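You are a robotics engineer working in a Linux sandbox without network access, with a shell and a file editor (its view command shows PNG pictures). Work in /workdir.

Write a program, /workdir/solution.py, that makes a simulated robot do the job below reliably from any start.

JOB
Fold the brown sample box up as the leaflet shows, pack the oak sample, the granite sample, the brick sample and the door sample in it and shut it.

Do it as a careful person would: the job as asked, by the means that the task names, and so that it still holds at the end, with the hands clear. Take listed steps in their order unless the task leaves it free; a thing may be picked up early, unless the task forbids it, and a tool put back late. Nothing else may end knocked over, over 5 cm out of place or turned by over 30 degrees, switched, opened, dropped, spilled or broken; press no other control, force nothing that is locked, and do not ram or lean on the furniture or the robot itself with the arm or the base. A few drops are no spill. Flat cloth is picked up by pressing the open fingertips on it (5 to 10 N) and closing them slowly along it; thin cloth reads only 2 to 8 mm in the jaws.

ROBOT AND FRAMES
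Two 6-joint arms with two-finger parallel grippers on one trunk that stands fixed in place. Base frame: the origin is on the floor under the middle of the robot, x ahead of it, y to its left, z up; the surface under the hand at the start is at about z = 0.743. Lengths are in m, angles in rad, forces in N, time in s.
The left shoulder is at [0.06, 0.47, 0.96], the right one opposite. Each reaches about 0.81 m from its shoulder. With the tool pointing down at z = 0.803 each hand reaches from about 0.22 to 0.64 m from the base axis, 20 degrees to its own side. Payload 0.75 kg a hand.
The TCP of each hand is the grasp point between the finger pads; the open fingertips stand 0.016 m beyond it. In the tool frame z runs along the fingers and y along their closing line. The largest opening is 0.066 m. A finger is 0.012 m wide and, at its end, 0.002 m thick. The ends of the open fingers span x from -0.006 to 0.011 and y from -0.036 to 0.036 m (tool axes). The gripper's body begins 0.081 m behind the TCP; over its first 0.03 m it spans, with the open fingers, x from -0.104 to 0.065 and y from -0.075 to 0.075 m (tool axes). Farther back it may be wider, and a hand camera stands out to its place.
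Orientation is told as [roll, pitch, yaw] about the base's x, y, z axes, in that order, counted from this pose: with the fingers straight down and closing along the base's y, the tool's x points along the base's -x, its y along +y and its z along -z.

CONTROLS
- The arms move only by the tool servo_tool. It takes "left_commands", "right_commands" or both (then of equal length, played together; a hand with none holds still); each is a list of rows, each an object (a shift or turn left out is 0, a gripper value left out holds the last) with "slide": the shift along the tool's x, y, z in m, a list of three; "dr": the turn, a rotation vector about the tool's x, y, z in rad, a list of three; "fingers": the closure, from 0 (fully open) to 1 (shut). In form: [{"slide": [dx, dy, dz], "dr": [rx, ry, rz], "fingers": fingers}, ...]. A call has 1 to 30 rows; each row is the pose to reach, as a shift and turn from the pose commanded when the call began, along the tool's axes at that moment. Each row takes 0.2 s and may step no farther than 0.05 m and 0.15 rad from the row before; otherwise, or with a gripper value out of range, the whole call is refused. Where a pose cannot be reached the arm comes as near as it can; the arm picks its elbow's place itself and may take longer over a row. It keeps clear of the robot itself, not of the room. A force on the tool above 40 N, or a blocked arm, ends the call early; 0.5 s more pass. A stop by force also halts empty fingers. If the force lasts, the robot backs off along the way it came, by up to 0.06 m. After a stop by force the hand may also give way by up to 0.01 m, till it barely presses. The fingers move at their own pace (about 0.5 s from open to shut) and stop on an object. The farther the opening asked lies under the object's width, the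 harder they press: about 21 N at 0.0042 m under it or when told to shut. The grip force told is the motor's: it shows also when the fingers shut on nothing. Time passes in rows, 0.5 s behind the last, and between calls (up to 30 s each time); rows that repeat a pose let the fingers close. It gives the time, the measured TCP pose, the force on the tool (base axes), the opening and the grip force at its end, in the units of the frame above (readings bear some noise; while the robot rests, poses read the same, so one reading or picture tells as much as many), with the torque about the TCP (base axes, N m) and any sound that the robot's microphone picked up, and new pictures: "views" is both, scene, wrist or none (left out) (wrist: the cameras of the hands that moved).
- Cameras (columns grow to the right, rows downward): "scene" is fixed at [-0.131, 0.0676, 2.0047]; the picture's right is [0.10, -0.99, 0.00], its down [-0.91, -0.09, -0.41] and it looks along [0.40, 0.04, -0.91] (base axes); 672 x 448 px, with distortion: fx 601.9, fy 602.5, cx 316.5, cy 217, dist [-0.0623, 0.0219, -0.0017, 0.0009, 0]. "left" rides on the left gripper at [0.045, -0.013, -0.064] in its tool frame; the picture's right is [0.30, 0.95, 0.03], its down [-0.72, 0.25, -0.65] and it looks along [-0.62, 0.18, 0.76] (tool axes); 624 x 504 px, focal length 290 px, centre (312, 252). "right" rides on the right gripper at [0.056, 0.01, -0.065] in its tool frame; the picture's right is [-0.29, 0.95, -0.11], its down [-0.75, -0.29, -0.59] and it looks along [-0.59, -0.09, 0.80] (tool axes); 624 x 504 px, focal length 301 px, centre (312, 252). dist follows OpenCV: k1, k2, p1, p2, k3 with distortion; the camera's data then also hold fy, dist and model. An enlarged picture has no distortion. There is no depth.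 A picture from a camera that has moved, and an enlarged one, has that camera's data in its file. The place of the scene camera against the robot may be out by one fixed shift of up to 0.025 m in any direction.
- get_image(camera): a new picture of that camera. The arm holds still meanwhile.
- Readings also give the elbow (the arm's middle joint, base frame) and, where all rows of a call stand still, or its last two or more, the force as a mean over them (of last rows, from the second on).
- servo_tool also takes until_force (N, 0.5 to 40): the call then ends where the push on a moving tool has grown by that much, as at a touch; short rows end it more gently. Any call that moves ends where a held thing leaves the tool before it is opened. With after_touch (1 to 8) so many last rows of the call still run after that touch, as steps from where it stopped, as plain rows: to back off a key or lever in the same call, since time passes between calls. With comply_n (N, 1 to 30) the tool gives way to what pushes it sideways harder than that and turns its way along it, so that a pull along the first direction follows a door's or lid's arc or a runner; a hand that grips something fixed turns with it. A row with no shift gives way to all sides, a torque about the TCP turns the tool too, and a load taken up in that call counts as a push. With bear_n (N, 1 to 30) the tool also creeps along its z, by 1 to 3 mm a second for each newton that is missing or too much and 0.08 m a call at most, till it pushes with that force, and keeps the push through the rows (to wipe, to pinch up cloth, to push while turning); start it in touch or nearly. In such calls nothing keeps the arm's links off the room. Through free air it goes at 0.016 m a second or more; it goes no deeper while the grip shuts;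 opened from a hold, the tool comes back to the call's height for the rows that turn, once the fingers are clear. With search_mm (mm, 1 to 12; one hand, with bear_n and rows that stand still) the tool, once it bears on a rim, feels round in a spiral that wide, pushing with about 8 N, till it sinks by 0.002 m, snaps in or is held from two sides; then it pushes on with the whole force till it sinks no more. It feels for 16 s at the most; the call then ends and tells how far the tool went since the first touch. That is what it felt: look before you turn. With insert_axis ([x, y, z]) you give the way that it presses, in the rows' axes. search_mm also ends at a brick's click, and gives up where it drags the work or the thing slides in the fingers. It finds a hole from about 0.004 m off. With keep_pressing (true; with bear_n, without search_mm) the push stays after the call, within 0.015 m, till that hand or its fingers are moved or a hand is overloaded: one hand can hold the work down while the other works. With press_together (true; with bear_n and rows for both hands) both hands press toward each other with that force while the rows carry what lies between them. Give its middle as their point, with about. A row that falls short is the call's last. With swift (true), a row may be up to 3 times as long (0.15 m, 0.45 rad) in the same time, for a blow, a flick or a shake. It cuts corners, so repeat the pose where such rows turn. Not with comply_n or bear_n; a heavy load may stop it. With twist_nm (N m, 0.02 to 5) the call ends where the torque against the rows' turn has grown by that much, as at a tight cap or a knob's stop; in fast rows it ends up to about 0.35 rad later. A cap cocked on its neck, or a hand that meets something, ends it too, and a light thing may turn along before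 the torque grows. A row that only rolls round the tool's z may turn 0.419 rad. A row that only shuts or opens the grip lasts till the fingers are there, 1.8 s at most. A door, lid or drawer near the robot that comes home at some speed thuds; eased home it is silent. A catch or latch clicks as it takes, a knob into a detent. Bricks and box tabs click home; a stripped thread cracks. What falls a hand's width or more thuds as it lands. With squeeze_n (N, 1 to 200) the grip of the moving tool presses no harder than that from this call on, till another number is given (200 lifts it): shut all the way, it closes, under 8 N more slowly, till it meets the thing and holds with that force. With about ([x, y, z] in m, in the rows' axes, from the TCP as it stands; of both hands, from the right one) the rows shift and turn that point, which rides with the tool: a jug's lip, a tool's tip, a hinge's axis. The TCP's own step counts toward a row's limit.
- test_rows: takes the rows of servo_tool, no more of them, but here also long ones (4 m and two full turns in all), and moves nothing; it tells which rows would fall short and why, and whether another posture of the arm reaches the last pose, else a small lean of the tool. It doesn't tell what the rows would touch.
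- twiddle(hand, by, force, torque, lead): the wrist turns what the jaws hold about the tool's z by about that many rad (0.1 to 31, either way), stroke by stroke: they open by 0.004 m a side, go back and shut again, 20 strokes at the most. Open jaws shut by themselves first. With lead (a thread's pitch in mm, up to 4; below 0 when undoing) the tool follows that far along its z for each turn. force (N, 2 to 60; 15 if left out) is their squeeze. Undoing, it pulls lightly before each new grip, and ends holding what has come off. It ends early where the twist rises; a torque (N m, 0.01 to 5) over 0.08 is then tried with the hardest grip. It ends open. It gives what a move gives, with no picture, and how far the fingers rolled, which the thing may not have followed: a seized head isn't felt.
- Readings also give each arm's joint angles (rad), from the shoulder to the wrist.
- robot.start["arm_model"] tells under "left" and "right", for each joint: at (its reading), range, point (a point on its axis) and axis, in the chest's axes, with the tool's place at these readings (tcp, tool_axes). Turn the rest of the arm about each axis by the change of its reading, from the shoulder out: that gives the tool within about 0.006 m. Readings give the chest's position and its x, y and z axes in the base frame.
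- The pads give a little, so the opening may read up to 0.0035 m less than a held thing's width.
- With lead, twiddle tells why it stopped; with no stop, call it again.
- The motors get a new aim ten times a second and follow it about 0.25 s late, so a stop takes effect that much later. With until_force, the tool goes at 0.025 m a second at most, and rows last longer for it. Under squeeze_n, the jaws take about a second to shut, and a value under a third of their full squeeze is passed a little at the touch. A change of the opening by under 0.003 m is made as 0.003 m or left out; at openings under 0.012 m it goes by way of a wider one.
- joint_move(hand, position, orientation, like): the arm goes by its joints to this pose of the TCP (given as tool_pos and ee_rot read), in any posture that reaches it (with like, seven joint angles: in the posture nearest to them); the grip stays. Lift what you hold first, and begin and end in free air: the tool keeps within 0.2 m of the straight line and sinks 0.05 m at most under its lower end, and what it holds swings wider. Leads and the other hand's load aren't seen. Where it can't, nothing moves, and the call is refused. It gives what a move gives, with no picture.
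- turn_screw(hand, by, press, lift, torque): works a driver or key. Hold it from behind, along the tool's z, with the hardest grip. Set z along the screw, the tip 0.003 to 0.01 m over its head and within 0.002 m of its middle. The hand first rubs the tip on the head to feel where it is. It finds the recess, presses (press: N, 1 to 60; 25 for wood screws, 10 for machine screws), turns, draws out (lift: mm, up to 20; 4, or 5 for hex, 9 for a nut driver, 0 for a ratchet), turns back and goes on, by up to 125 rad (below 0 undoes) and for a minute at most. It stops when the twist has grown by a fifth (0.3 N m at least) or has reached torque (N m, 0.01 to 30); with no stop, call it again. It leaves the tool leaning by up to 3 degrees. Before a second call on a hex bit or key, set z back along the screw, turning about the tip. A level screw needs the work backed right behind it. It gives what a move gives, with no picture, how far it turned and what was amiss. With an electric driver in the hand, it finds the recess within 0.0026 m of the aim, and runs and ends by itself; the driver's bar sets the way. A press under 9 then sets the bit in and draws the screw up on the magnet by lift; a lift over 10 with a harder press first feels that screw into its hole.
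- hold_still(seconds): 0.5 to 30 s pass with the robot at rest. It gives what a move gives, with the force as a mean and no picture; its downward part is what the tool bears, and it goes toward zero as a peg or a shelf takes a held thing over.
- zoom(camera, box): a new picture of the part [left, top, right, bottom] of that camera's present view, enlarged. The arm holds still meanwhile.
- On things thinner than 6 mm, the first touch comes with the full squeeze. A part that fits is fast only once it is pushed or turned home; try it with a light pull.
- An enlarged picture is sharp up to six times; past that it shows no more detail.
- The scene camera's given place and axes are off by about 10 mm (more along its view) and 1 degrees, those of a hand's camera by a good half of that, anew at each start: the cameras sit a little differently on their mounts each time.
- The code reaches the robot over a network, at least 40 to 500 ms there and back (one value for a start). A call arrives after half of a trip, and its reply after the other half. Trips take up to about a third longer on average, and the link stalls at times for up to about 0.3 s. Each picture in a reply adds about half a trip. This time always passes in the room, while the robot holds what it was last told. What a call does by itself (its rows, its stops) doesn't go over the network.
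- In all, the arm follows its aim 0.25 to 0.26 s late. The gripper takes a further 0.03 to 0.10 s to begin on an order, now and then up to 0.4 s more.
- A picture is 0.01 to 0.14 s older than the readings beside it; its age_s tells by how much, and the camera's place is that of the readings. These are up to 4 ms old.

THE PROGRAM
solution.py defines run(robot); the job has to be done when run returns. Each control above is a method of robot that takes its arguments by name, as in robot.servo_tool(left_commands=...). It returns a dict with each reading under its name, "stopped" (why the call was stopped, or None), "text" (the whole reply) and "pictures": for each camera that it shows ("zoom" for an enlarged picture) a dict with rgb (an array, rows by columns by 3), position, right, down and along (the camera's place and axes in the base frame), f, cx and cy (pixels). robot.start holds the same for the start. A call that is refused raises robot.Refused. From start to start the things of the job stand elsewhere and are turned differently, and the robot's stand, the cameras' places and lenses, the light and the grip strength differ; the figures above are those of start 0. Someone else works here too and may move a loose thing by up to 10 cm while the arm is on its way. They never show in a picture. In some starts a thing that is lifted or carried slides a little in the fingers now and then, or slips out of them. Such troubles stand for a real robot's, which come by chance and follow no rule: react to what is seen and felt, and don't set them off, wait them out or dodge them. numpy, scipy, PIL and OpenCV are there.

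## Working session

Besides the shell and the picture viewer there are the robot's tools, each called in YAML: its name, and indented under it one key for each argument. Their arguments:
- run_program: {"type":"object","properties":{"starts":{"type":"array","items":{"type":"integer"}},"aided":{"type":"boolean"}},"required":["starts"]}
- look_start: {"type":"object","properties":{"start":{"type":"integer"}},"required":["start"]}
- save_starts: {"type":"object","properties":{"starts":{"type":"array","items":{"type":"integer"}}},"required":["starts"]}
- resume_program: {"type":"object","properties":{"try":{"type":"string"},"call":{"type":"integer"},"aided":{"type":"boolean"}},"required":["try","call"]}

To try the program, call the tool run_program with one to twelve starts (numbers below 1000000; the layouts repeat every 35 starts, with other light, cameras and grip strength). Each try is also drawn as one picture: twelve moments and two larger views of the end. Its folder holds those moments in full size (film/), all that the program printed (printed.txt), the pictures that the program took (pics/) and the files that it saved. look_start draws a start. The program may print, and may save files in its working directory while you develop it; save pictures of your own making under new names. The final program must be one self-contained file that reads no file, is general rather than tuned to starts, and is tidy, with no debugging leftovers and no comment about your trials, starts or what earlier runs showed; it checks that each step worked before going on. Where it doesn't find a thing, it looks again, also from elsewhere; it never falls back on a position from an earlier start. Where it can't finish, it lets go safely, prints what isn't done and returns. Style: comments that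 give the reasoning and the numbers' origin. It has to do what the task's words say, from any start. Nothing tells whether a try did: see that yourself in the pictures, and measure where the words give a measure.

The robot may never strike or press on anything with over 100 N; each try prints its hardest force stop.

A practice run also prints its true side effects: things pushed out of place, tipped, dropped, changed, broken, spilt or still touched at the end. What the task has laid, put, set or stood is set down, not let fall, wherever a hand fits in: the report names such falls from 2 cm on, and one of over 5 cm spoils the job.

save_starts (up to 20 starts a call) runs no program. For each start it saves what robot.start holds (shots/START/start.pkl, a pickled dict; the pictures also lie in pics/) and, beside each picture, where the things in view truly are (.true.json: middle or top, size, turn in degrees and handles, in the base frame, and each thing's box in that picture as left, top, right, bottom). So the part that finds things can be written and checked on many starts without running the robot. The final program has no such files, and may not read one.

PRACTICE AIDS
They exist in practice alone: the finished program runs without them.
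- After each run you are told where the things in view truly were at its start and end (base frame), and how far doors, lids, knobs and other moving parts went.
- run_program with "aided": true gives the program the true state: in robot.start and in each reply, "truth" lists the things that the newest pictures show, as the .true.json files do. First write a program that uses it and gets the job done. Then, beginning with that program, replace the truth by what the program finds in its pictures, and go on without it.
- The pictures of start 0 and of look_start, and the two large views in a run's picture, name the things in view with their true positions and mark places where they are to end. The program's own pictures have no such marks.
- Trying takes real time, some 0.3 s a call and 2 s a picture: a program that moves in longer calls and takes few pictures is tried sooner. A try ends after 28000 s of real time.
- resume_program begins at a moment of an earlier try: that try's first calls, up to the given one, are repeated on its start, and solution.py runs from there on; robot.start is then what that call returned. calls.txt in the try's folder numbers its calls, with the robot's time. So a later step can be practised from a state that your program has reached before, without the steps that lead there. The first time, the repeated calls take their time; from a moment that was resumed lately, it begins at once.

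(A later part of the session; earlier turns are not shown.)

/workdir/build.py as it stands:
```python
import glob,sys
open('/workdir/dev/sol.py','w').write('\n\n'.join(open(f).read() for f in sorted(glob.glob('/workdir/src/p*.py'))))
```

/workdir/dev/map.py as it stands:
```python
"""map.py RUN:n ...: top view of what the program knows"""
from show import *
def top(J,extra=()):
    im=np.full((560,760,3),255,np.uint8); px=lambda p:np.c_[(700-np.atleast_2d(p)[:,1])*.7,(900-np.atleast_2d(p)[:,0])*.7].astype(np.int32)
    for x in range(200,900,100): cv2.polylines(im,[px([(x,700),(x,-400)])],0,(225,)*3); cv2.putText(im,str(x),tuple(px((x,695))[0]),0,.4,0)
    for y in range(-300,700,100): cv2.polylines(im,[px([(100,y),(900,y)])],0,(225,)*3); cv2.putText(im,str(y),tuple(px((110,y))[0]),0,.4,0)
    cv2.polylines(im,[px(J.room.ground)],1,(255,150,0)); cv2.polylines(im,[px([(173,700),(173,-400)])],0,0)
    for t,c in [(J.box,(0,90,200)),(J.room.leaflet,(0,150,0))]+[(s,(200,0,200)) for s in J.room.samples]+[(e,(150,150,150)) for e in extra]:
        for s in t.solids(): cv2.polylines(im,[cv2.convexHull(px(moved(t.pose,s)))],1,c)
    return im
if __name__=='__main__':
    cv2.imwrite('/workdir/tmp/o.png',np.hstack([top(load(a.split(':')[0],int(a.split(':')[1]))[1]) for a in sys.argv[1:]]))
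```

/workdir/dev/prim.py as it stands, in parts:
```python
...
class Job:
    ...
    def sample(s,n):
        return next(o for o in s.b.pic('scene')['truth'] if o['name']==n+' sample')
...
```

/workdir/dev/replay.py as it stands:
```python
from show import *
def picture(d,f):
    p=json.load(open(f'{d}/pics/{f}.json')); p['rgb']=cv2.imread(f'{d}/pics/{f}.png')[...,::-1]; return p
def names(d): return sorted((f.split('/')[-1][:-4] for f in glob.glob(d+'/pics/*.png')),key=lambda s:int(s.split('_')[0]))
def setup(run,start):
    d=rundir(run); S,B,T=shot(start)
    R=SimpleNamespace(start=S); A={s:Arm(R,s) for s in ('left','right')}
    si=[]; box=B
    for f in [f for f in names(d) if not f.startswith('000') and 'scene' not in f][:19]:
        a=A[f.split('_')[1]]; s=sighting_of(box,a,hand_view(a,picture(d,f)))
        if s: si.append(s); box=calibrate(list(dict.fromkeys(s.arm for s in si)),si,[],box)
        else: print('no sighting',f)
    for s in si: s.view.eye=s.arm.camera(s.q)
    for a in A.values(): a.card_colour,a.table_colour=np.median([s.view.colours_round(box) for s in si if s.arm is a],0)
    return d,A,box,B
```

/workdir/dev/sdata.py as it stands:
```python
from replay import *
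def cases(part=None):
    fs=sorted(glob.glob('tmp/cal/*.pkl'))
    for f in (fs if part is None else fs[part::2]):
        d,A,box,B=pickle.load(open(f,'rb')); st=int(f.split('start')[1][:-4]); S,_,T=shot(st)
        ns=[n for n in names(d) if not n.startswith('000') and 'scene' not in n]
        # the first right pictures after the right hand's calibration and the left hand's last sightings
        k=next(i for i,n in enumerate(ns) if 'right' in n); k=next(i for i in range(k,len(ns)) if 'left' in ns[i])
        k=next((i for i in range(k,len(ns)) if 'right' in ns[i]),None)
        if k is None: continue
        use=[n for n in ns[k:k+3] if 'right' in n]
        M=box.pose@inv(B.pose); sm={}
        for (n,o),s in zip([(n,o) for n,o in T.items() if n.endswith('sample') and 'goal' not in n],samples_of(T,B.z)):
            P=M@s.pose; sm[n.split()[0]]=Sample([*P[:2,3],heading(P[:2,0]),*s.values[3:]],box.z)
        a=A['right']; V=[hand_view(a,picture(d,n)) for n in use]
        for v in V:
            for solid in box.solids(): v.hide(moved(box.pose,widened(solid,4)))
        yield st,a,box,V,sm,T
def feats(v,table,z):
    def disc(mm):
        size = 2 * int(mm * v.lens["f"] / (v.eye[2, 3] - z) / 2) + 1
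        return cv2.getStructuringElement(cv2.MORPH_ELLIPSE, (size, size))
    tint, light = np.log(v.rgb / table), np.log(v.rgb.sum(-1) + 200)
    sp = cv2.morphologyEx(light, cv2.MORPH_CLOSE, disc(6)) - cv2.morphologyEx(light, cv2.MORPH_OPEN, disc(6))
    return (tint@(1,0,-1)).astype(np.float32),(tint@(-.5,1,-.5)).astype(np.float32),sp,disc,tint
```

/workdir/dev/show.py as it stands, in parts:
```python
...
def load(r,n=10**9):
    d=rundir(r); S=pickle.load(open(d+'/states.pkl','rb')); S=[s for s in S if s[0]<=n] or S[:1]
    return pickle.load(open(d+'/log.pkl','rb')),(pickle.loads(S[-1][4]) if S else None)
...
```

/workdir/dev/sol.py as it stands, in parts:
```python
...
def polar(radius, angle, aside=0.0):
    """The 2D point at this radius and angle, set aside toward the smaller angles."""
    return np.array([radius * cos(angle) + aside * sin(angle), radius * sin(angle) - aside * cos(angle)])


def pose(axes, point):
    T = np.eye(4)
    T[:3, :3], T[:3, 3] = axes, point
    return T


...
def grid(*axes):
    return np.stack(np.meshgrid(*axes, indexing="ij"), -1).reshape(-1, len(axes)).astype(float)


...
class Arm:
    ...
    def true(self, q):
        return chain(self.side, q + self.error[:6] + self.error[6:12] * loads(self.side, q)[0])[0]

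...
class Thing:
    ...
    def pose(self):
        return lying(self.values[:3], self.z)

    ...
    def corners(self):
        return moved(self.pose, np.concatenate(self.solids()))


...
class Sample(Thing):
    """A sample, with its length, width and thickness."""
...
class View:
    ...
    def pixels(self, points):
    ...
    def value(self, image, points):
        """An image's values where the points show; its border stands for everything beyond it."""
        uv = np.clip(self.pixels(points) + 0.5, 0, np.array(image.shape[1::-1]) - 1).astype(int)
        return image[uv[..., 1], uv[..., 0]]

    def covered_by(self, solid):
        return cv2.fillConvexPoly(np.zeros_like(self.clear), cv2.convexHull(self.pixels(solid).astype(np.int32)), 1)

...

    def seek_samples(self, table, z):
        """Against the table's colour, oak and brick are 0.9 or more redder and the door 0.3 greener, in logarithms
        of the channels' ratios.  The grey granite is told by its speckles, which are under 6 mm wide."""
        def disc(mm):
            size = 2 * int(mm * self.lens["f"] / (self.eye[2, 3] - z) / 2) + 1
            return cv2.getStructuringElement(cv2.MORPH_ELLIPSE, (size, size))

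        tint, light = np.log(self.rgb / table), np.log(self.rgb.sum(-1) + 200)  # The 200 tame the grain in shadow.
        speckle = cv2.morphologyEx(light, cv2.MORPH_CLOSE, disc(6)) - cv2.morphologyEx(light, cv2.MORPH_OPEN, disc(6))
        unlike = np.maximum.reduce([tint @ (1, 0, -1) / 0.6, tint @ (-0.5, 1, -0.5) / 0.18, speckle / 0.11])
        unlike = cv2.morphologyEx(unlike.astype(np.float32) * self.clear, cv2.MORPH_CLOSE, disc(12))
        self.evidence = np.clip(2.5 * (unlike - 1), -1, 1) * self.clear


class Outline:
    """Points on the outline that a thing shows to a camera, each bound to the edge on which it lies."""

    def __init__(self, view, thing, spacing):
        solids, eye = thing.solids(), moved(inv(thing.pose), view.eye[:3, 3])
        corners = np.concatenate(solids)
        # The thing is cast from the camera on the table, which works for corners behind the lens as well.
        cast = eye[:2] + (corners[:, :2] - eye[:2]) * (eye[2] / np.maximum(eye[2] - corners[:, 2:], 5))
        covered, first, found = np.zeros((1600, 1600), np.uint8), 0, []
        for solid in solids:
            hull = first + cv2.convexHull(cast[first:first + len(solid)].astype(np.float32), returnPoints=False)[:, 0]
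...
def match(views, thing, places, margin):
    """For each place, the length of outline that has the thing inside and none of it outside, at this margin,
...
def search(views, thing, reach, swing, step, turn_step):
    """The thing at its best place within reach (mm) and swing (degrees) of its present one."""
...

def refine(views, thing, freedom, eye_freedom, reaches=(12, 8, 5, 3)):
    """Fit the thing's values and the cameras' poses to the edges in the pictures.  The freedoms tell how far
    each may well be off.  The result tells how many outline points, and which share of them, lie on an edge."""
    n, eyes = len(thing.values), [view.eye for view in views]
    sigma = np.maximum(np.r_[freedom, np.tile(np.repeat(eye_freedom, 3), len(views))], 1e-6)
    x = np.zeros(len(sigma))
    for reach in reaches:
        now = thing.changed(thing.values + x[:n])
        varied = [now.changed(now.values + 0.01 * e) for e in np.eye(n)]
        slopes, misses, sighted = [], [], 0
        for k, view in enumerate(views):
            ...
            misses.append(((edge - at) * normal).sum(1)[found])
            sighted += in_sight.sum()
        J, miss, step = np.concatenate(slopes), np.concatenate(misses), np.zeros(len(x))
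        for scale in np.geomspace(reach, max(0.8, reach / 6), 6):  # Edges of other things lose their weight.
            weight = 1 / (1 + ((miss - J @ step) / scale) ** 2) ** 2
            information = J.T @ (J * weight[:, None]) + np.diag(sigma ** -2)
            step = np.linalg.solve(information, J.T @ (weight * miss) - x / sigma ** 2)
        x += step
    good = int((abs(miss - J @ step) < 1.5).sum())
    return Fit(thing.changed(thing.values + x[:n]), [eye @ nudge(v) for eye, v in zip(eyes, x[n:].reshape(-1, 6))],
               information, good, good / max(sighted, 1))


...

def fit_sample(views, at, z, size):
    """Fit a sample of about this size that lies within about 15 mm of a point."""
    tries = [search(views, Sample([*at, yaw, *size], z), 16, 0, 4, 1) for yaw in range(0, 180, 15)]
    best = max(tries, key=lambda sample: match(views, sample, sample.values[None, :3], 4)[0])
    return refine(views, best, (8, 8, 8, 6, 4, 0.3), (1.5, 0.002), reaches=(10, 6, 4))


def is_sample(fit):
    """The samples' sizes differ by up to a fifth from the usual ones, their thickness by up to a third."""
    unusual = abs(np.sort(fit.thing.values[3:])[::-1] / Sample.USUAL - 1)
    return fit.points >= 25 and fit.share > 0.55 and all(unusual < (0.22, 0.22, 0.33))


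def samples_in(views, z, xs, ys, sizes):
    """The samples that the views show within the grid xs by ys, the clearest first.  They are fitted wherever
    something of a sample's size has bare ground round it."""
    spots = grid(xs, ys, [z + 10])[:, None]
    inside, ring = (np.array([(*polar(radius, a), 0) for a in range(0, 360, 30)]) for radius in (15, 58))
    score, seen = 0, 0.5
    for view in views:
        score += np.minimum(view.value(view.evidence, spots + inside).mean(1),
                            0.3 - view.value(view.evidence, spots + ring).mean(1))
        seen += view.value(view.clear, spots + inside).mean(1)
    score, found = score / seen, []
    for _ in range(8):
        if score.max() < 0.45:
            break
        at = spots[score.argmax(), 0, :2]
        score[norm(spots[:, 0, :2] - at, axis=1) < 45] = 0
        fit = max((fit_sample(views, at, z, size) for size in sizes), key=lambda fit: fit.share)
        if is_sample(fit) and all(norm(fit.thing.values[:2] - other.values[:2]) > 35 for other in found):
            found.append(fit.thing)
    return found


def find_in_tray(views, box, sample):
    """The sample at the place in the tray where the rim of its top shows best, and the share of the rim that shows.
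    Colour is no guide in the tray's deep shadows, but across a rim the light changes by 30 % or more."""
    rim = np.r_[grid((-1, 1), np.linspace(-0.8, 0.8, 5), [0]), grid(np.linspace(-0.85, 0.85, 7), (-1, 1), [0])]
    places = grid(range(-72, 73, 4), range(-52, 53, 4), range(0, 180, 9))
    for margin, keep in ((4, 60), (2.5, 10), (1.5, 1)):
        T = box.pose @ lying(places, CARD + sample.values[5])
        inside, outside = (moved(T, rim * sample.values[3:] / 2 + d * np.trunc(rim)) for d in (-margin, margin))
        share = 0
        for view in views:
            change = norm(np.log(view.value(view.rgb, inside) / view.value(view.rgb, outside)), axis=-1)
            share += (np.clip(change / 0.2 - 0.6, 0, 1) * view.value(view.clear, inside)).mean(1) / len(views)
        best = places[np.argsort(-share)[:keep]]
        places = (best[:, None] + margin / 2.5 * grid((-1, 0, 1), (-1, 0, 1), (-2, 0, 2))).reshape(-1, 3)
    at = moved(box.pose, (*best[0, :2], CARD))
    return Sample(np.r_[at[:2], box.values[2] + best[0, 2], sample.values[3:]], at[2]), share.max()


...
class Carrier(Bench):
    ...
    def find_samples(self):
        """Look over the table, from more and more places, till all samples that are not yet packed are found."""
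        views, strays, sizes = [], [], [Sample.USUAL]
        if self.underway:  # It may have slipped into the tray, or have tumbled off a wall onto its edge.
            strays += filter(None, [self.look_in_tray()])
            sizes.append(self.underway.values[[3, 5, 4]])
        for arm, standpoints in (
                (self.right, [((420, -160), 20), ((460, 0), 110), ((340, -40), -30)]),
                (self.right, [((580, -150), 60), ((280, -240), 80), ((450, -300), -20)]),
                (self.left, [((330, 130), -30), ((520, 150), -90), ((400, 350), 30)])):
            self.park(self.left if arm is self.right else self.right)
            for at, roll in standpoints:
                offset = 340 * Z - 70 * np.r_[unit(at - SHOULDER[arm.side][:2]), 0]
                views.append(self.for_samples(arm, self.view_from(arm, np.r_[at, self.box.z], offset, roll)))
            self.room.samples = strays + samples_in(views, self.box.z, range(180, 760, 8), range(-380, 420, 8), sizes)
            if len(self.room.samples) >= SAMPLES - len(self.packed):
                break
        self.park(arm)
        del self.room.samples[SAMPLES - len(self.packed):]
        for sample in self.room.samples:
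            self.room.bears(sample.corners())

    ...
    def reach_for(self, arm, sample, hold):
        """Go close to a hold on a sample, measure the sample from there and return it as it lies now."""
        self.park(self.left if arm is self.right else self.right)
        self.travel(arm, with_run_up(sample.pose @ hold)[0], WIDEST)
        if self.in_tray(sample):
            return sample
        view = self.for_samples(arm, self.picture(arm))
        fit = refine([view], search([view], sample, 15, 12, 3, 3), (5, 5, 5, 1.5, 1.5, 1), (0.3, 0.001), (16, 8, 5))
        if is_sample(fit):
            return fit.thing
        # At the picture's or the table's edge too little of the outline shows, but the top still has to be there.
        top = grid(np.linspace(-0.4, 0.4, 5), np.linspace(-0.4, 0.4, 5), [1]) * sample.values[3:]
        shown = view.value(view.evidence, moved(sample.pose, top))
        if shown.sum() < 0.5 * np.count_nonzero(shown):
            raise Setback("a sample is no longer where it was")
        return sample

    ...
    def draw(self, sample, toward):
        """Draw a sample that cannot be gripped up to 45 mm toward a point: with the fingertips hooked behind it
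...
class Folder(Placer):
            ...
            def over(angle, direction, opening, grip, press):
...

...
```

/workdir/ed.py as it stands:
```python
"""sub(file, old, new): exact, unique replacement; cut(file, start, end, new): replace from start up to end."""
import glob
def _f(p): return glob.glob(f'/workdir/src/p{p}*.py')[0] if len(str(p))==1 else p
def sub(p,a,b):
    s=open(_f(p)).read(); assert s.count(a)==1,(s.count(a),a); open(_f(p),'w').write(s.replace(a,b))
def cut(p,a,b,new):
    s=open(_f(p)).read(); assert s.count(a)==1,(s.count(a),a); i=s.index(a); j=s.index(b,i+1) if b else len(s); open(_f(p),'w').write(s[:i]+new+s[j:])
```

```bash
cd /workdir && cat > dev/d.py <<'EOF'
from sdata import *
np.set_printoptions(precision=2)
var={'old':lambda r,g,s:np.maximum.reduce([r/.6,g/.18,s/.11]),
     'sum':lambda r,g,s:np.maximum(r/.7+s/.1,g/.18),
     'sum2':lambda r,g,s:np.maximum(r/.7+s/.08,g/.18),
     'low':lambda r,g,s:np.maximum.reduce([r/.6,g/.18,s/.065])}
res={}
for st,a,box,V,sm,T in cases(int(sys.argv[1])):
    F=[feats(v,a.table_colour,box.z) for v in V]
    for name,fn in var.items():
        for v,(r,g,s,disc,_) in zip(V,F):
            u=cv2.morphologyEx(fn(r,g,s).astype(np.float32)*v.clear,cv2.MORPH_CLOSE,disc(12)); v.evidence=np.clip(2.5*(u-1),-1,1)*v.clear
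        for n,s in sm.items():
            try: f=fit_sample(V,s.values[:2],box.z,Sample.USUAL)
            except ValueError: continue
            e=f.thing.values-s.values; e[2]=(e[2]+90)%180-90
            res[st,n,name]=np.r_[e,f.points,f.share,is_sample(f)]
pickle.dump(res,open(f'tmp/res{sys.argv[1]}.pkl','wb'))
EOF
export OMP_NUM_THREADS=1 OPENBLAS_NUM_THREADS=1; (python3 dev/d.py 0 &  python3 dev/d.py 1; wait); cat > dev/d2.py <<'EOF'
import pickle,numpy as np
np.set_printoptions(precision=2,suppress=True,linewidth=200)
R={**pickle.load(open('tmp/res0.pkl','rb')),**pickle.load(open('tmp/res1.pkl','rb'))}
vs=list(dict.fromkeys(k[2] for k in R))
for n in ('granite','oak','brick','door'):
    for v in vs:
        K=[k for k in R if k[1:]==(n,v)]; E=np.array([R[k] for k in K]); ok=E[:,-1]>0
        print(n,v,'miss',[(k[0],int(R[k][6])) for k in K if not R[k][-1]],'mean',E[ok,:5].mean(0),'sd',E[ok,:5].std(0),'share',np.percentile(E[ok,7],[0,20,50]))
EOF
python3 dev/d2.py
```

```text
granite old miss [(20, 27), (123, 3), (33, 40)] mean [ 1.9   1.03 -0.14 -1.58 -1.41] sd [2.05 1.89 0.79 1.88 1.49] share [0.66 0.75 0.85]
granite sum miss [] mean [ 1.94  0.95 -0.15  0.08 -0.09] sd [2.22 1.8  0.7  1.86 1.48] share [0.57 0.82 0.88]
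granite sum2 miss [(123, 37)] mean [ 2.3   1.1  -0.21  1.24  1.21] sd [2.33 1.83 0.67 1.83 1.79] share [0.7  0.8  0.86]
granite low miss [(123, 32)] mean [ 2.21  1.   -0.11  1.6   1.57] sd [2.32 1.82 0.72 2.11 2.07] share [0.64 0.74 0.84]
oak old miss [(32, 8)] mean [ 2.47  0.71 -0.1   0.47  0.64] sd [2.38 1.72 0.31 1.38 1.37] share [0.91 0.98 0.99]
oak sum miss [(32, 7)] mean [ 2.6   0.66 -0.17  1.37  1.57] sd [2.44 1.71 0.46 1.62 1.61] share [0.83 0.91 0.93]
oak sum2 miss [(32, 8)] mean [ 2.7   0.63 -0.17  1.93  2.26] sd [2.5  1.7  0.53 1.76 1.73] share [0.84 0.87 0.91]
oak low miss [(32, 6)] mean [ 2.71  0.63 -0.18  1.43  1.55] sd [2.51 1.74 0.49 1.91 1.83] share [0.78 0.85 0.91]
brick old miss [] mean [1.88 0.91 0.05 0.68 0.74] sd [2.62 1.23 0.43 1.04 0.96] share [0.92 0.96 0.99]
brick sum miss [] mean [2.19 0.94 0.03 1.38 1.45] sd [2.61 1.34 0.52 1.1  1.11] share [0.82 0.9  0.96]
brick sum2 miss [] mean [2.31 0.96 0.05 1.77 1.89] sd [2.65 1.38 0.55 1.15 1.22] share [0.79 0.87 0.93]
brick low miss [] mean [2.15 0.96 0.04 1.08 1.3 ] sd [2.61 1.37 0.45 1.2  1.08] share [0.73 0.88 0.96]
door old miss [] mean [ 1.85  0.62 -0.17  0.17  0.07] sd [2.4  1.4  0.58 1.18 1.4 ] share [0.79 0.91 0.97]
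door sum miss [] mean [ 2.1   0.77 -0.14  0.52  0.08] sd [2.4  1.56 0.62 1.48 2.05] share [0.56 0.86 0.96]
door sum2 miss [(135, 60)] mean [ 2.22  0.63 -0.09  0.97  0.8 ] sd [2.41 1.5  0.67 1.45 1.73] share [0.79 0.84 0.91]
door low miss [(23, 134), (113, 28)] mean [ 2.26  0.8  -0.1   1.58  0.67] sd [2.35 1.61 0.83 1.97 2.14] share [0.56 0.8  0.86]
```

```bash
cd /workdir && cat > dev/svar.py <<'EOF'
from sdata import *
C,O=cv2.MORPH_CLOSE,cv2.MORPH_OPEN
def variants(v,table,z):
    r,g,s,disc,tint=feats(v,table,z); light=np.log(v.rgb.sum(-1)+200); M=lambda x,op,d:cv2.morphologyEx(x.astype(np.float32),op,disc(d))
    out={}
    def fin(n,u): out[n]=np.clip(2.5*(M(u*v.clear,C,12)-1),-1,1)*v.clear
    fin('old',np.maximum.reduce([r/.6,g/.18,s/.11]))
    fin('sum',np.maximum(r/.7+s/.1,g/.18))
    grey=np.clip(r/.25,0,1)
    fin('prod',np.maximum.reduce([r/.6,g/.18,s/.075*grey]))
    s8=M(light,C,8)-M(light,O,8)
    fin('s8',np.maximum.reduce([r/.6,g/.18,s8/.1]))
    so=M(M(s*v.clear,C,12),O,12)
    fin('open',np.maximum.reduce([r/.6,g/.18,so/.1+np.minimum(r,.35)/.7]))
    l2=np.log(v.rgb.sum(-1)+80); s2=M(l2,C,7)-M(l2,O,7)
    fin('l80',np.maximum.reduce([r/.6,g/.18,s2/.11]))
    return out
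EOF
cat > dev/d.py <<'EOF'
from svar import *
res={}; rows=[]
for st,a,box,V,sm,T in cases(int(sys.argv[1])):
    F=[variants(v,a.table_colour,box.z) for v in V]; row=[]
    for name in F[0]:
        for v,f in zip(V,F): v.evidence=f[name]
        for n,s in sm.items():
            try: f=fit_sample(V,s.values[:2],box.z,Sample.USUAL)
            except ValueError: continue
            e=f.thing.values-s.values; e[2]=(e[2]+90)%180-90
            res[st,n,name]=np.r_[e,f.points,f.share,is_sample(f)]
            if n=='granite' and st in (123,20,33,27,110,32):
                v=max(V,key=lambda v:(v.covered_by(s.corners())*v.clear).sum()); c=v.pixels(s.pose[:3,3]+10*Z)
                crop=lambda im:cv2.resize(cv2.getRectSubPix(im,(130,130),tuple(c)),(200,200))
                if not row: row.append(crop(draw(v)))
                row.append(crop(draw(v,f.thing,ev=True)))
    if row: rows.append(np.hstack(row))
pickle.dump(res,open(f'tmp/res{sys.argv[1]}.pkl','wb')); cv2.imwrite(f'tmp/o{sys.argv[1]}.png',np.vstack(rows))
EOF
export OMP_NUM_THREADS=1 OPENBLAS_NUM_THREADS=1; (python3 dev/d.py 0 &  python3 dev/d.py 1; wait); python3 dev/d2.py; python3 -c "
import cv2,numpy as np
cv2.imwrite('tmp/o.png',np.vstack([cv2.imread('tmp/o0.png'),cv2.imread('tmp/o1.png')]))"
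```

```text
granite old miss [(20, 27), (123, 3), (33, 40)] mean [ 1.9   1.03 -0.14 -1.58 -1.41] sd [2.05 1.89 0.79 1.88 1.49] share [0.66 0.75 0.85]
granite sum miss [] mean [ 1.94  0.95 -0.15  0.08 -0.09] sd [2.22 1.8  0.7  1.86 1.48] share [0.57 0.82 0.88]
granite prod miss [(123, 22)] mean [ 1.69  0.88 -0.19 -1.17 -1.25] sd [2.24 1.91 0.69 1.67 1.32] share [0.75 0.85 0.91]
granite s8 miss [(123, 37)] mean [2.2  1.14 0.06 1.09 0.94] sd [2.35 1.93 0.85 2.33 1.92] share [0.57 0.73 0.82]
granite open miss [(123, 36)] mean [ 2.12  1.09 -0.26  0.45  0.32] sd [2.15 1.92 0.69 1.78 1.54] share [0.75 0.8  0.87]
granite l80 miss [(123, 38)] mean [ 2.8   1.09 -0.12  1.87  2.08] sd [2.28 1.7  0.88 1.55 1.74] share [0.64 0.72 0.83]
oak old miss [(32, 8)] mean [ 2.47  0.71 -0.1   0.47  0.64] sd [2.38 1.72 0.31 1.38 1.37] share [0.91 0.98 0.99]
oak sum miss [(32, 7)] mean [ 2.6   0.66 -0.17  1.37  1.57] sd [2.44 1.71 0.46 1.62 1.61] share [0.83 0.91 0.93]
oak prod miss [(32, 8)] mean [ 2.57  0.7  -0.16  0.79  0.86] sd [2.4  1.74 0.39 1.48 1.37] share [0.89 0.94 0.97]
oak s8 miss [(32, 6)] mean [ 2.75  0.71 -0.13  1.1   1.24] sd [2.46 1.79 0.39 1.56 1.53] share [0.74 0.86 0.94]
oak open miss [(32, 8)] mean [ 2.38  0.67 -0.07  0.58  0.94] sd [2.37 1.71 0.3  1.45 1.5 ] share [0.89 0.95 0.99]
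oak l80 miss [(32, 2)] mean [ 2.89  0.88 -0.12  1.45  1.73] sd [2.55 1.74 0.4  1.78 1.71] share [0.73 0.82 0.89]
brick old miss [] mean [1.88 0.91 0.05 0.68 0.74] sd [2.62 1.23 0.43 1.04 0.96] share [0.92 0.96 0.99]
brick sum miss [] mean [2.19 0.94 0.03 1.38 1.45] sd [2.61 1.34 0.52 1.1  1.11] share [0.82 0.9  0.96]
brick prod miss [] mean [1.96 0.93 0.03 0.83 0.93] sd [2.6  1.27 0.42 1.08 0.96] share [0.89 0.94 0.99]
brick s8 miss [] mean [2.1  0.92 0.02 1.03 1.14] sd [2.59 1.3  0.44 1.27 1.09] share [0.76 0.89 0.97]
brick open miss [] mean [1.86 0.89 0.07 0.7  0.8 ] sd [2.63 1.23 0.46 1.   0.93] share [0.93 0.97 0.99]
brick l80 miss [] mean [ 2.31  0.97 -0.    1.36  1.58] sd [2.68 1.32 0.53 1.4  1.46] share [0.7  0.82 0.89]
door old miss [] mean [ 1.85  0.62 -0.17  0.17  0.07] sd [2.4  1.4  0.58 1.18 1.4 ] share [0.79 0.91 0.97]
door sum miss [] mean [ 2.1   0.77 -0.14  0.52  0.08] sd [2.4  1.56 0.62 1.48 2.05] share [0.56 0.86 0.96]
door prod miss [] mean [ 1.81  0.57 -0.16  0.06  0.06] sd [2.38 1.43 0.54 1.16 1.4 ] share [0.79 0.95 0.99]
door s8 miss [] mean [ 2.5   0.61 -0.13  0.41  1.12] sd [2.57 1.72 0.76 2.51 1.61] share [0.71 0.78 0.85]
door open miss [] mean [ 1.81  0.58 -0.16 -0.06 -0.01] sd [2.4  1.4  0.54 0.98 1.35] share [0.89 0.94 0.99]
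door l80 miss [] mean [ 2.92  0.87 -0.12  1.26  1.61] sd [2.53 1.91 0.73 2.72 2.6 ] share [0.59 0.79 0.84]
```

View /workdir/tmp/o.png

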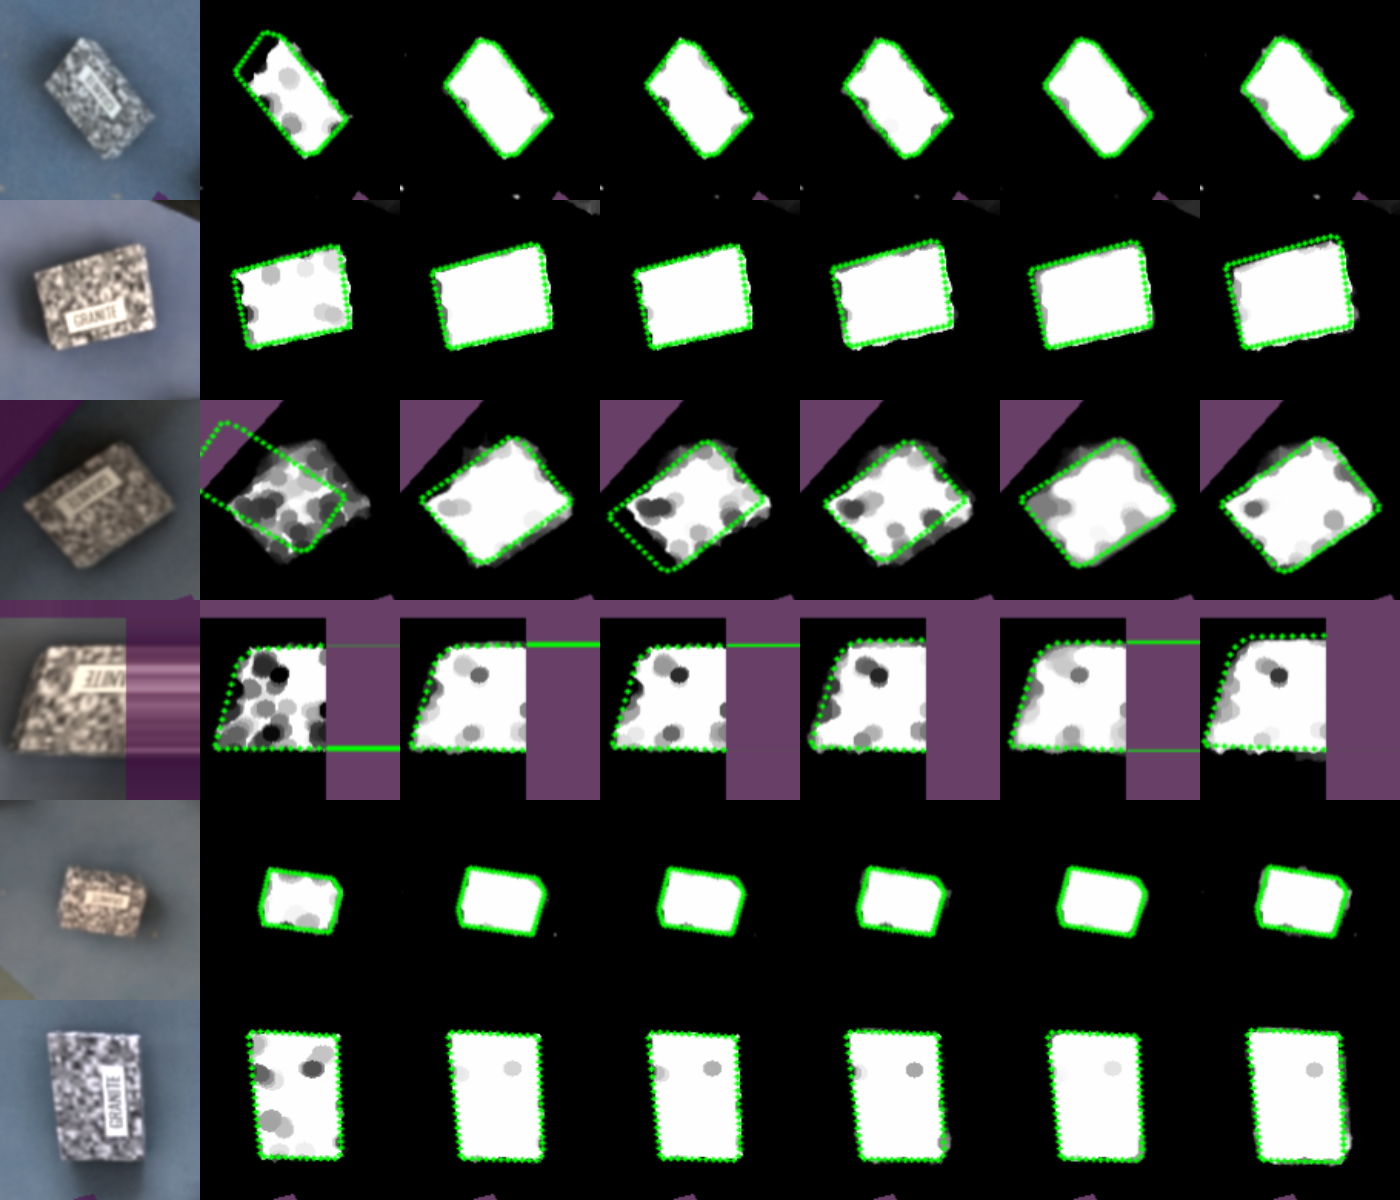

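```bash
cd /workdir && cat > tmp/e.py <<'EOF'
from ed import *
cut(4,'    def seek_samples(self, table, z):','\n\nclass Outline','''    def seek_samples(self, table, z):
        """Against the table's colour, oak and brick are 0.9 or more redder and the door 0.3 greener, in logarithms
        of the channels' ratios.  The granite is only 0.3 redder, hardly more than a shadow, but it has speckles
        under 6 mm wide all over.  They change the light by 0.1 to 0.3, where the camera's grain makes 0.03."""
        def closed(image, mm):
            size = 2 * int(mm * self.lens["f"] / (self.eye[2, 3] - z) / 2) + 1
            return cv2.morphologyEx(image.astype(np.float32), cv2.MORPH_CLOSE,
                                    cv2.getStructuringElement(cv2.MORPH_ELLIPSE, (size, size)))

        tint, light = np.log(self.rgb / table), np.log(self.rgb.sum(-1) + 120)  # The 120 tame the grain in shadow.
        red, green = tint @ (1, 0, -1), tint @ (-0.5, 1, -0.5)
        speckles = closed(light, 6) + closed(-light, 6)
        speckled = -closed(-closed(speckles * self.clear, 12), 12)  # Single specks and lines drop out.
        unlike = np.maximum.reduce([red / 0.6, green / 0.18, speckled / 0.115 + np.minimum(red, 0.4) / 0.75])
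        self.evidence = np.clip(2.5 * (closed(unlike * self.clear, 12) - 1), -1, 1) * self.clear
''')
sub(4,'reaches=(12, 8, 5, 3)):','reaches=(12, 8, 5, 3), within=1.5):')
sub(4,'''each may well be off.  The result tells how many outline points, and which share of them, lie on an edge."""''',
'''each may well be off.  The result tells how many outline points, and which share of them, lie on an edge to
    within so many pixels."""''')
sub(4,'(abs(miss - J @ step) < 1.5)','(abs(miss - J @ step) < within)')
sub(5,'(1.5, 0.002), reaches=(10, 6, 4))','(1.5, 0.002), (10, 6, 4), RAGGED)')
sub(5,'def fit_sample(','RAGGED = 2.2  # By so many pixels the granite\'s speckles fray its outline.\n\n\ndef fit_sample(')
sub(8,'''        fit = refine([view], search([view], sample, 15, 12, 3, 3), (5, 5, 5, 1.5, 1.5, 1), (0.3, 0.001), (16, 8, 5))
''','''        near = search([view], sample, 15, 12, 3, 3)
        fit = refine([view], near, (5, 5, 5, 1.5, 1.5, 1), (0.3, 0.001), (16, 8, 5), RAGGED)
''')
EOF
PYTHONPATH=. python3 tmp/e.py; python3 build.py; cat > dev/d.py <<'EOF'
from sdata import *
res={}
for st,a,box,V,sm,T in cases(int(sys.argv[1])):
    for v in V: v.seek_samples(a.table_colour,box.z)
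    for n,s in sm.items():
        try: f=fit_sample(V,s.values[:2],box.z,Sample.USUAL)
        except ValueError: continue
        e=f.thing.values-s.values; e[2]=(e[2]+90)%180-90
        res[st,n,'new']=np.r_[e,f.points,f.share,is_sample(f)]
    F=samples_in(V,box.z,range(180,760,8),range(-380,420,8),[Sample.USUAL,(68,20.5,45)])
    bad=[s.values for s in F if min(norm(s.values[:2]-t.values[:2]) for t in sm.values())>10 or s.values[5]>30]
    print(st,len(F),bad,flush=True)
pickle.dump(res,open(f'tmp/res{sys.argv[1]}.pkl','wb'))
EOF
export OMP_NUM_THREADS=1 OPENBLAS_NUM_THREADS=1; (python3 dev/d.py 0 &  python3 dev/d.py 1; wait) | tr '\n' ';'; echo; python3 dev/d2.py
```

```text
21 4 [];20 6 [array([710.3, 339. ,  67.6,  67. ,  45.1,  20.5]), array([726.8, 378.4,  68.1,  70.3,  44.9,  20.5])];23 4 [];22 5 [array([653.6, 222.8,  66.7,  69.8,  51.3,  20.5])];25 4 [];24 5 [array([661. , 303.7,  68.2,  68. ,  43.5,  20.5])];26 4 [];27 5 [array([651.5, 196.3, 115.9,  70.1,  49.7,  20.5])];29 4 [];28 5 [array([647.6, 294.7,  40.2,  72.4,  44.9,  20.5])];30 4 [];31 5 [array([654.2, 307.1,  35.2,  72.1,  45.3,  20.5])];105 4 [];107 5 [array([683.8, 261.1,  64.5,  71.7,  51.8,  20.5])];110 5 [array([ 424.1, -349.1,  103. ,   70.9,   19. ,   45. ])];113 5 [array([679.3, 255.1, 158.1,  67.9,  45.6,  20.5])];116 5 [array([755. , 303. ,  57.2,  77.3,  47.6,  20.5])];120 4 [];123 5 [array([603. , 223.8,  66.2,  72.8,  45.3,  20.5])];133 4 [];135 4 [];32 5 [array([718. , 167.5,  53.3,  72.2,  49.2,  20.5]), array([760.8, 301. ,  55.9,  67. ,  26.7,  45. ])];33 5 [array([ 441. , -292.7,  169.4,   68.3,   44.9,   20.5]), array([707. , 238.4,  56.9,  79.4,  46. ,  20.5])];34 5 [array([ 426.8, -373.3,   97.7,   67.9,   25.9,   45. ])];
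granite new miss [] mean [ 2.27  1.07 -0.36  0.69  0.79] sd [2.12 1.92 0.76 1.82 1.63] share [0.71 0.87 0.92]
oak new miss [(32, 8)] mean [ 2.38  0.68 -0.07  0.64  1.02] sd [2.36 1.72 0.33 1.48 1.51] share [0.95 0.99 1.  ]
brick new miss [] mean [1.86 0.89 0.08 0.72 0.83] sd [2.64 1.23 0.47 0.99 0.93] share [0.97 0.99 1.  ]
door new miss [] mean [ 1.81  0.58 -0.16 -0.06 -0.01] sd [2.4  1.4  0.54 0.98 1.35] share [0.93 0.98 1.  ]
```

```bash
cd /workdir && cat > dev/d.py <<'EOF'
from sdata import *
import sol
rows=[]
for st,a,box,V,sm,T in cases():
    if st not in (110,33,34): continue
    for v in V: v.seek_samples(a.table_colour,box.z)
    at={110:(424,-349),34:(427,-373),33:(441,-292)}[st]; size=Sample.USUAL if st==33 else (68,20.5,45)
    for w in (1.5,2.2):
        sol.RAGGED=w
        F=samples_in(V,box.z,range(180,640,8),range(-380,120,8),[Sample.USUAL,(68,20.5,45)])
        print(st,w,[s.values.round() for s in F])
    s=min(F,key=lambda s:norm(s.values[:2]-at))
    f=refine(V,s,(8, 8, 8, 6, 4, 0.3), (1.5, 0.002), (10, 6, 4),2.2); print(f.points,f.share,np.sqrt(np.diag(inv(f.information)))[:6])
    for n,t in sm.items():
        f=fit_sample(V,t.values[:2],box.z,Sample.USUAL); print(n,f.points,f.share,np.sqrt(np.diag(inv(f.information)))[:6])
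    rows.append(np.hstack([draw(V[0],s),draw(V[0],s,ev=True),draw(V[2],s)]))
cv2.imwrite('tmp/o.png',cv2.resize(np.vstack(rows),None,fx=.75,fy=.75))
EOF
./py dev/d.py
```

```text
110 1.5 [array([352.,  22.,   5.,  65.,  41.,  20.]), array([489.,   2.,  48.,  71.,  49.,  21.]), array([225., 112., 145.,  73.,  48.,  21.])]
110 2.2 [array([352.,  22.,   5.,  65.,  41.,  20.]), array([489.,   2.,  48.,  71.,  49.,  21.]), array([225., 112., 145.,  73.,  48.,  21.]), array([ 424., -349.,  103.,   71.,   19.,   45.])]
33 0.6 [1.7 2.2 0.5 2.6 0.5 0.3]
oak 65 0.9701492537313433 [1.9 1.9 0.6 0.9 0.5 0.3]
granite 109 0.9159663865546218 [1.1 1.1 0.5 0.7 0.5 0.3]
brick 153 1.0 [1.  1.  0.3 0.4 0.3 0.3]
door 77 1.0 [1.3 1.6 0.5 0.7 0.7 0.3]
33 1.5 [array([ 331., -171.,   34.,   68.,   41.,   20.]), array([ 441., -293.,  169.,   68.,   45.,   20.]), array([ 451., -181.,   64.,   70.,   46.,   21.]), array([ 544., -135.,  149.,   63.,   41.,   20.])]
33 2.2 [array([ 331., -171.,   34.,   68.,   41.,   20.]), array([ 441., -293.,  169.,   68.,   45.,   20.]), array([ 451., -181.,   64.,   70.,   46.,   21.]), array([ 544., -135.,  149.,   63.,   41.,   20.])]
54 0.6 [3.  2.3 0.7 5.6 3.9 0.3]
oak 118 1.0 [1.2 1.2 0.4 0.5 0.4 0.3]
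granite 78 0.8666666666666667 [2.5 1.9 0.6 5.6 0.4 0.3]
brick 117 1.0 [1.4 1.2 0.5 0.6 0.4 0.3]
door 97 1.0 [1.3 1.3 0.4 0.5 0.4 0.3]
34 1.5 [array([515., -74., 143.,  68.,  49.,  21.]), array([ 372., -169.,   13.,   62.,   39.,   20.]), array([631., -43.,  21.,  69.,  41.,  20.]), array([340., -63., 106.,  66.,  48.,  20.])]
34 2.2 [array([515., -74., 143.,  68.,  49.,  21.]), array([ 372., -169.,   13.,   62.,   39.,   20.]), array([631., -43.,  21.,  69.,  41.,  20.]), array([340., -63., 106.,  66.,  48.,  20.]), array([ 427., -373.,   98.,   68.,   26.,   45.])]
34 0.5666666666666667 [1.7 3.6 0.6 5.2 0.4 0.3]
oak 149 1.0 [1.3 1.  0.3 0.6 0.3 0.3]
granite 185 0.9788359788359788 [1.1 1.  0.4 0.4 0.3 0.3]
brick 139 1.0 [1.  1.  0.3 0.3 0.3 0.3]
door 107 1.0 [1.2 1.2 0.4 0.5 0.3 0.3]
```

View /workdir/tmp/o.png

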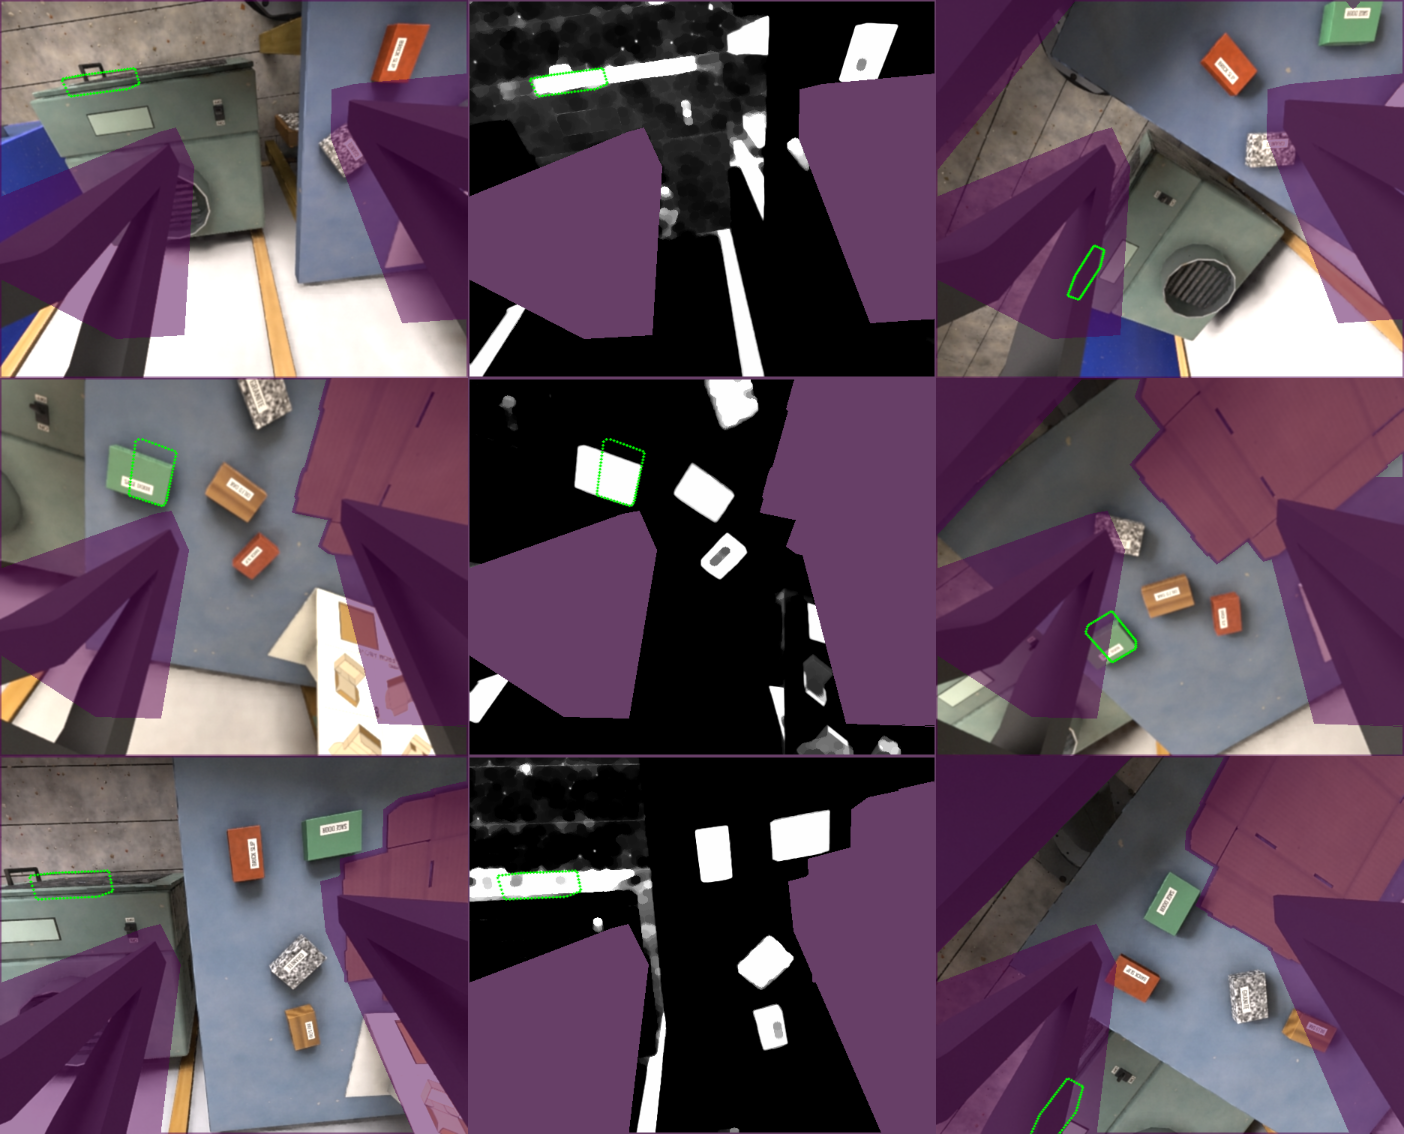

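```bash
cd /workdir && cat > tmp/e.py <<'EOF'
from ed import *
cut(5,'def fit_sample(','\n\ndef find_in_tray','''def fit_sample(views, at, z, size):
    """Fit a sample of about this size that lies within about 25 mm of a point."""
    tries = [search(views, Sample([*at, yaw, *size], z), 24, 0, 4, 1) for yaw in range(0, 180, 15)]
    best = max(tries, key=lambda sample: match(views, sample, sample.values[None, :3], 4)[0])
    return refine(views, best, (8, 8, 8, 6, 4, 0.3), (1.5, 0.002), (10, 6, 4), RAGGED)


def is_sample(fit, enough):
    """The samples' sizes differ by up to a fifth from the usual ones, their thickness by up to a third."""
    unusual = abs(np.sort(fit.thing.values[3:])[::-1] / Sample.USUAL - 1)
    return fit.points >= 25 and fit.share > enough and all(unusual < (0.22, 0.22, 0.33))


def samples_in(views, z, sizes, enough):
    """The samples within the arms' reach of whose outline the views show a large enough share, the clearest first.
    They are fitted wherever something of a sample's size has bare ground round it."""
    spots = grid(range(180, 760, 8), range(-380, 420, 8), [z + 10])[:, None]
    inside, ring = (np.array([(*polar(radius, a), 0) for a in range(0, 360, 30)]) for radius in (15, 58))
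    score, seen = 0, 0.5
    for view in views:
        score += np.minimum(view.value(view.evidence, spots + inside).mean(1),
                            0.3 - view.value(view.evidence, spots + ring).mean(1))
        seen += view.value(view.clear, spots + inside).mean(1)
    score, fits, found = score / seen, [], []
    while len(fits) < 10 and score.max() > 0.4:
        at = spots[score.argmax(), 0, :2]
        score[norm(spots[:, 0, :2] - at, axis=1) < 45] = 0
        fits.append(max((fit_sample(views, at, z, size) for size in sizes), key=lambda fit: fit.share))
    for fit in sorted(fits, key=lambda fit: -fit.share):
        if is_sample(fit, enough) and all(norm(fit.thing.values[:2] - other.values[:2]) > 35 for other in found):
            found.append(fit.thing)
    return found
''')
sub(8,'''        """Look over the table, from more and more places, till all samples that are not yet packed are found."""''',
'''        """Look over the table, from more and more places, till all samples that are not yet packed are found.  A
        sample mostly shows 0.85 of its outline or more; seams and marks beside the table make up for 0.6."""''')
sub(8,'''        for arm, standpoints in (
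                (self.right, [((420, -160), 20), ((460, 0), 110), ((340, -40), -30)]),
                (self.right, [((580, -150), 60), ((280, -240), 80), ((450, -300), -20)]),
                (self.left, [((330, 130), -30), ((520, 150), -90), ((400, 350), 30)])):''',
'''        for arm, enough, standpoints in (
                (self.right, 0.75, [((420, -160), 20), ((460, 0), 110), ((340, -40), -30)]),
                (self.right, 0.68, [((580, -150), 60), ((280, -240), 80), ((450, -300), -20)]),
                (self.left, 0.5, [((330, 130), -30), ((520, 150), -90), ((400, 350), 30)])):''')
sub(8,'samples_in(views, self.box.z, range(180, 760, 8), range(-380, 420, 8), sizes)','samples_in(views, self.box.z, sizes, enough)')
sub(8,'if is_sample(fit):','if is_sample(fit, 0.6):')
EOF
PYTHONPATH=. python3 tmp/e.py; python3 build.py; sed -i 's/use=\[n for n in ns\[k:k+3\] if .right. in n\]/use=[n for n in ns[k:k+N] if "right" in n]/; s/def cases(part=None):/def cases(part=None,N=3):/' dev/sdata.py; python3 - <<'EOF'
import json
for o in json.load(open('/workdir/shots/123/pics/000_scene.true.json'))['things']:
    if 'leaf' in o['name']: print(o)
EOF
grep -n "Leaflet" dev/syn.py dev/map.py | head
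```

```text
{'name': 'leaflet', 'centre': [0.635, 0.166, 0.876], 'size': [0.42, 0.193, 0.265], 'yaw': -96.0, 'tilt': 0, 'foot_top_z': [0.743, 1.008], 'box': [12, 53, 251, 320]}
```

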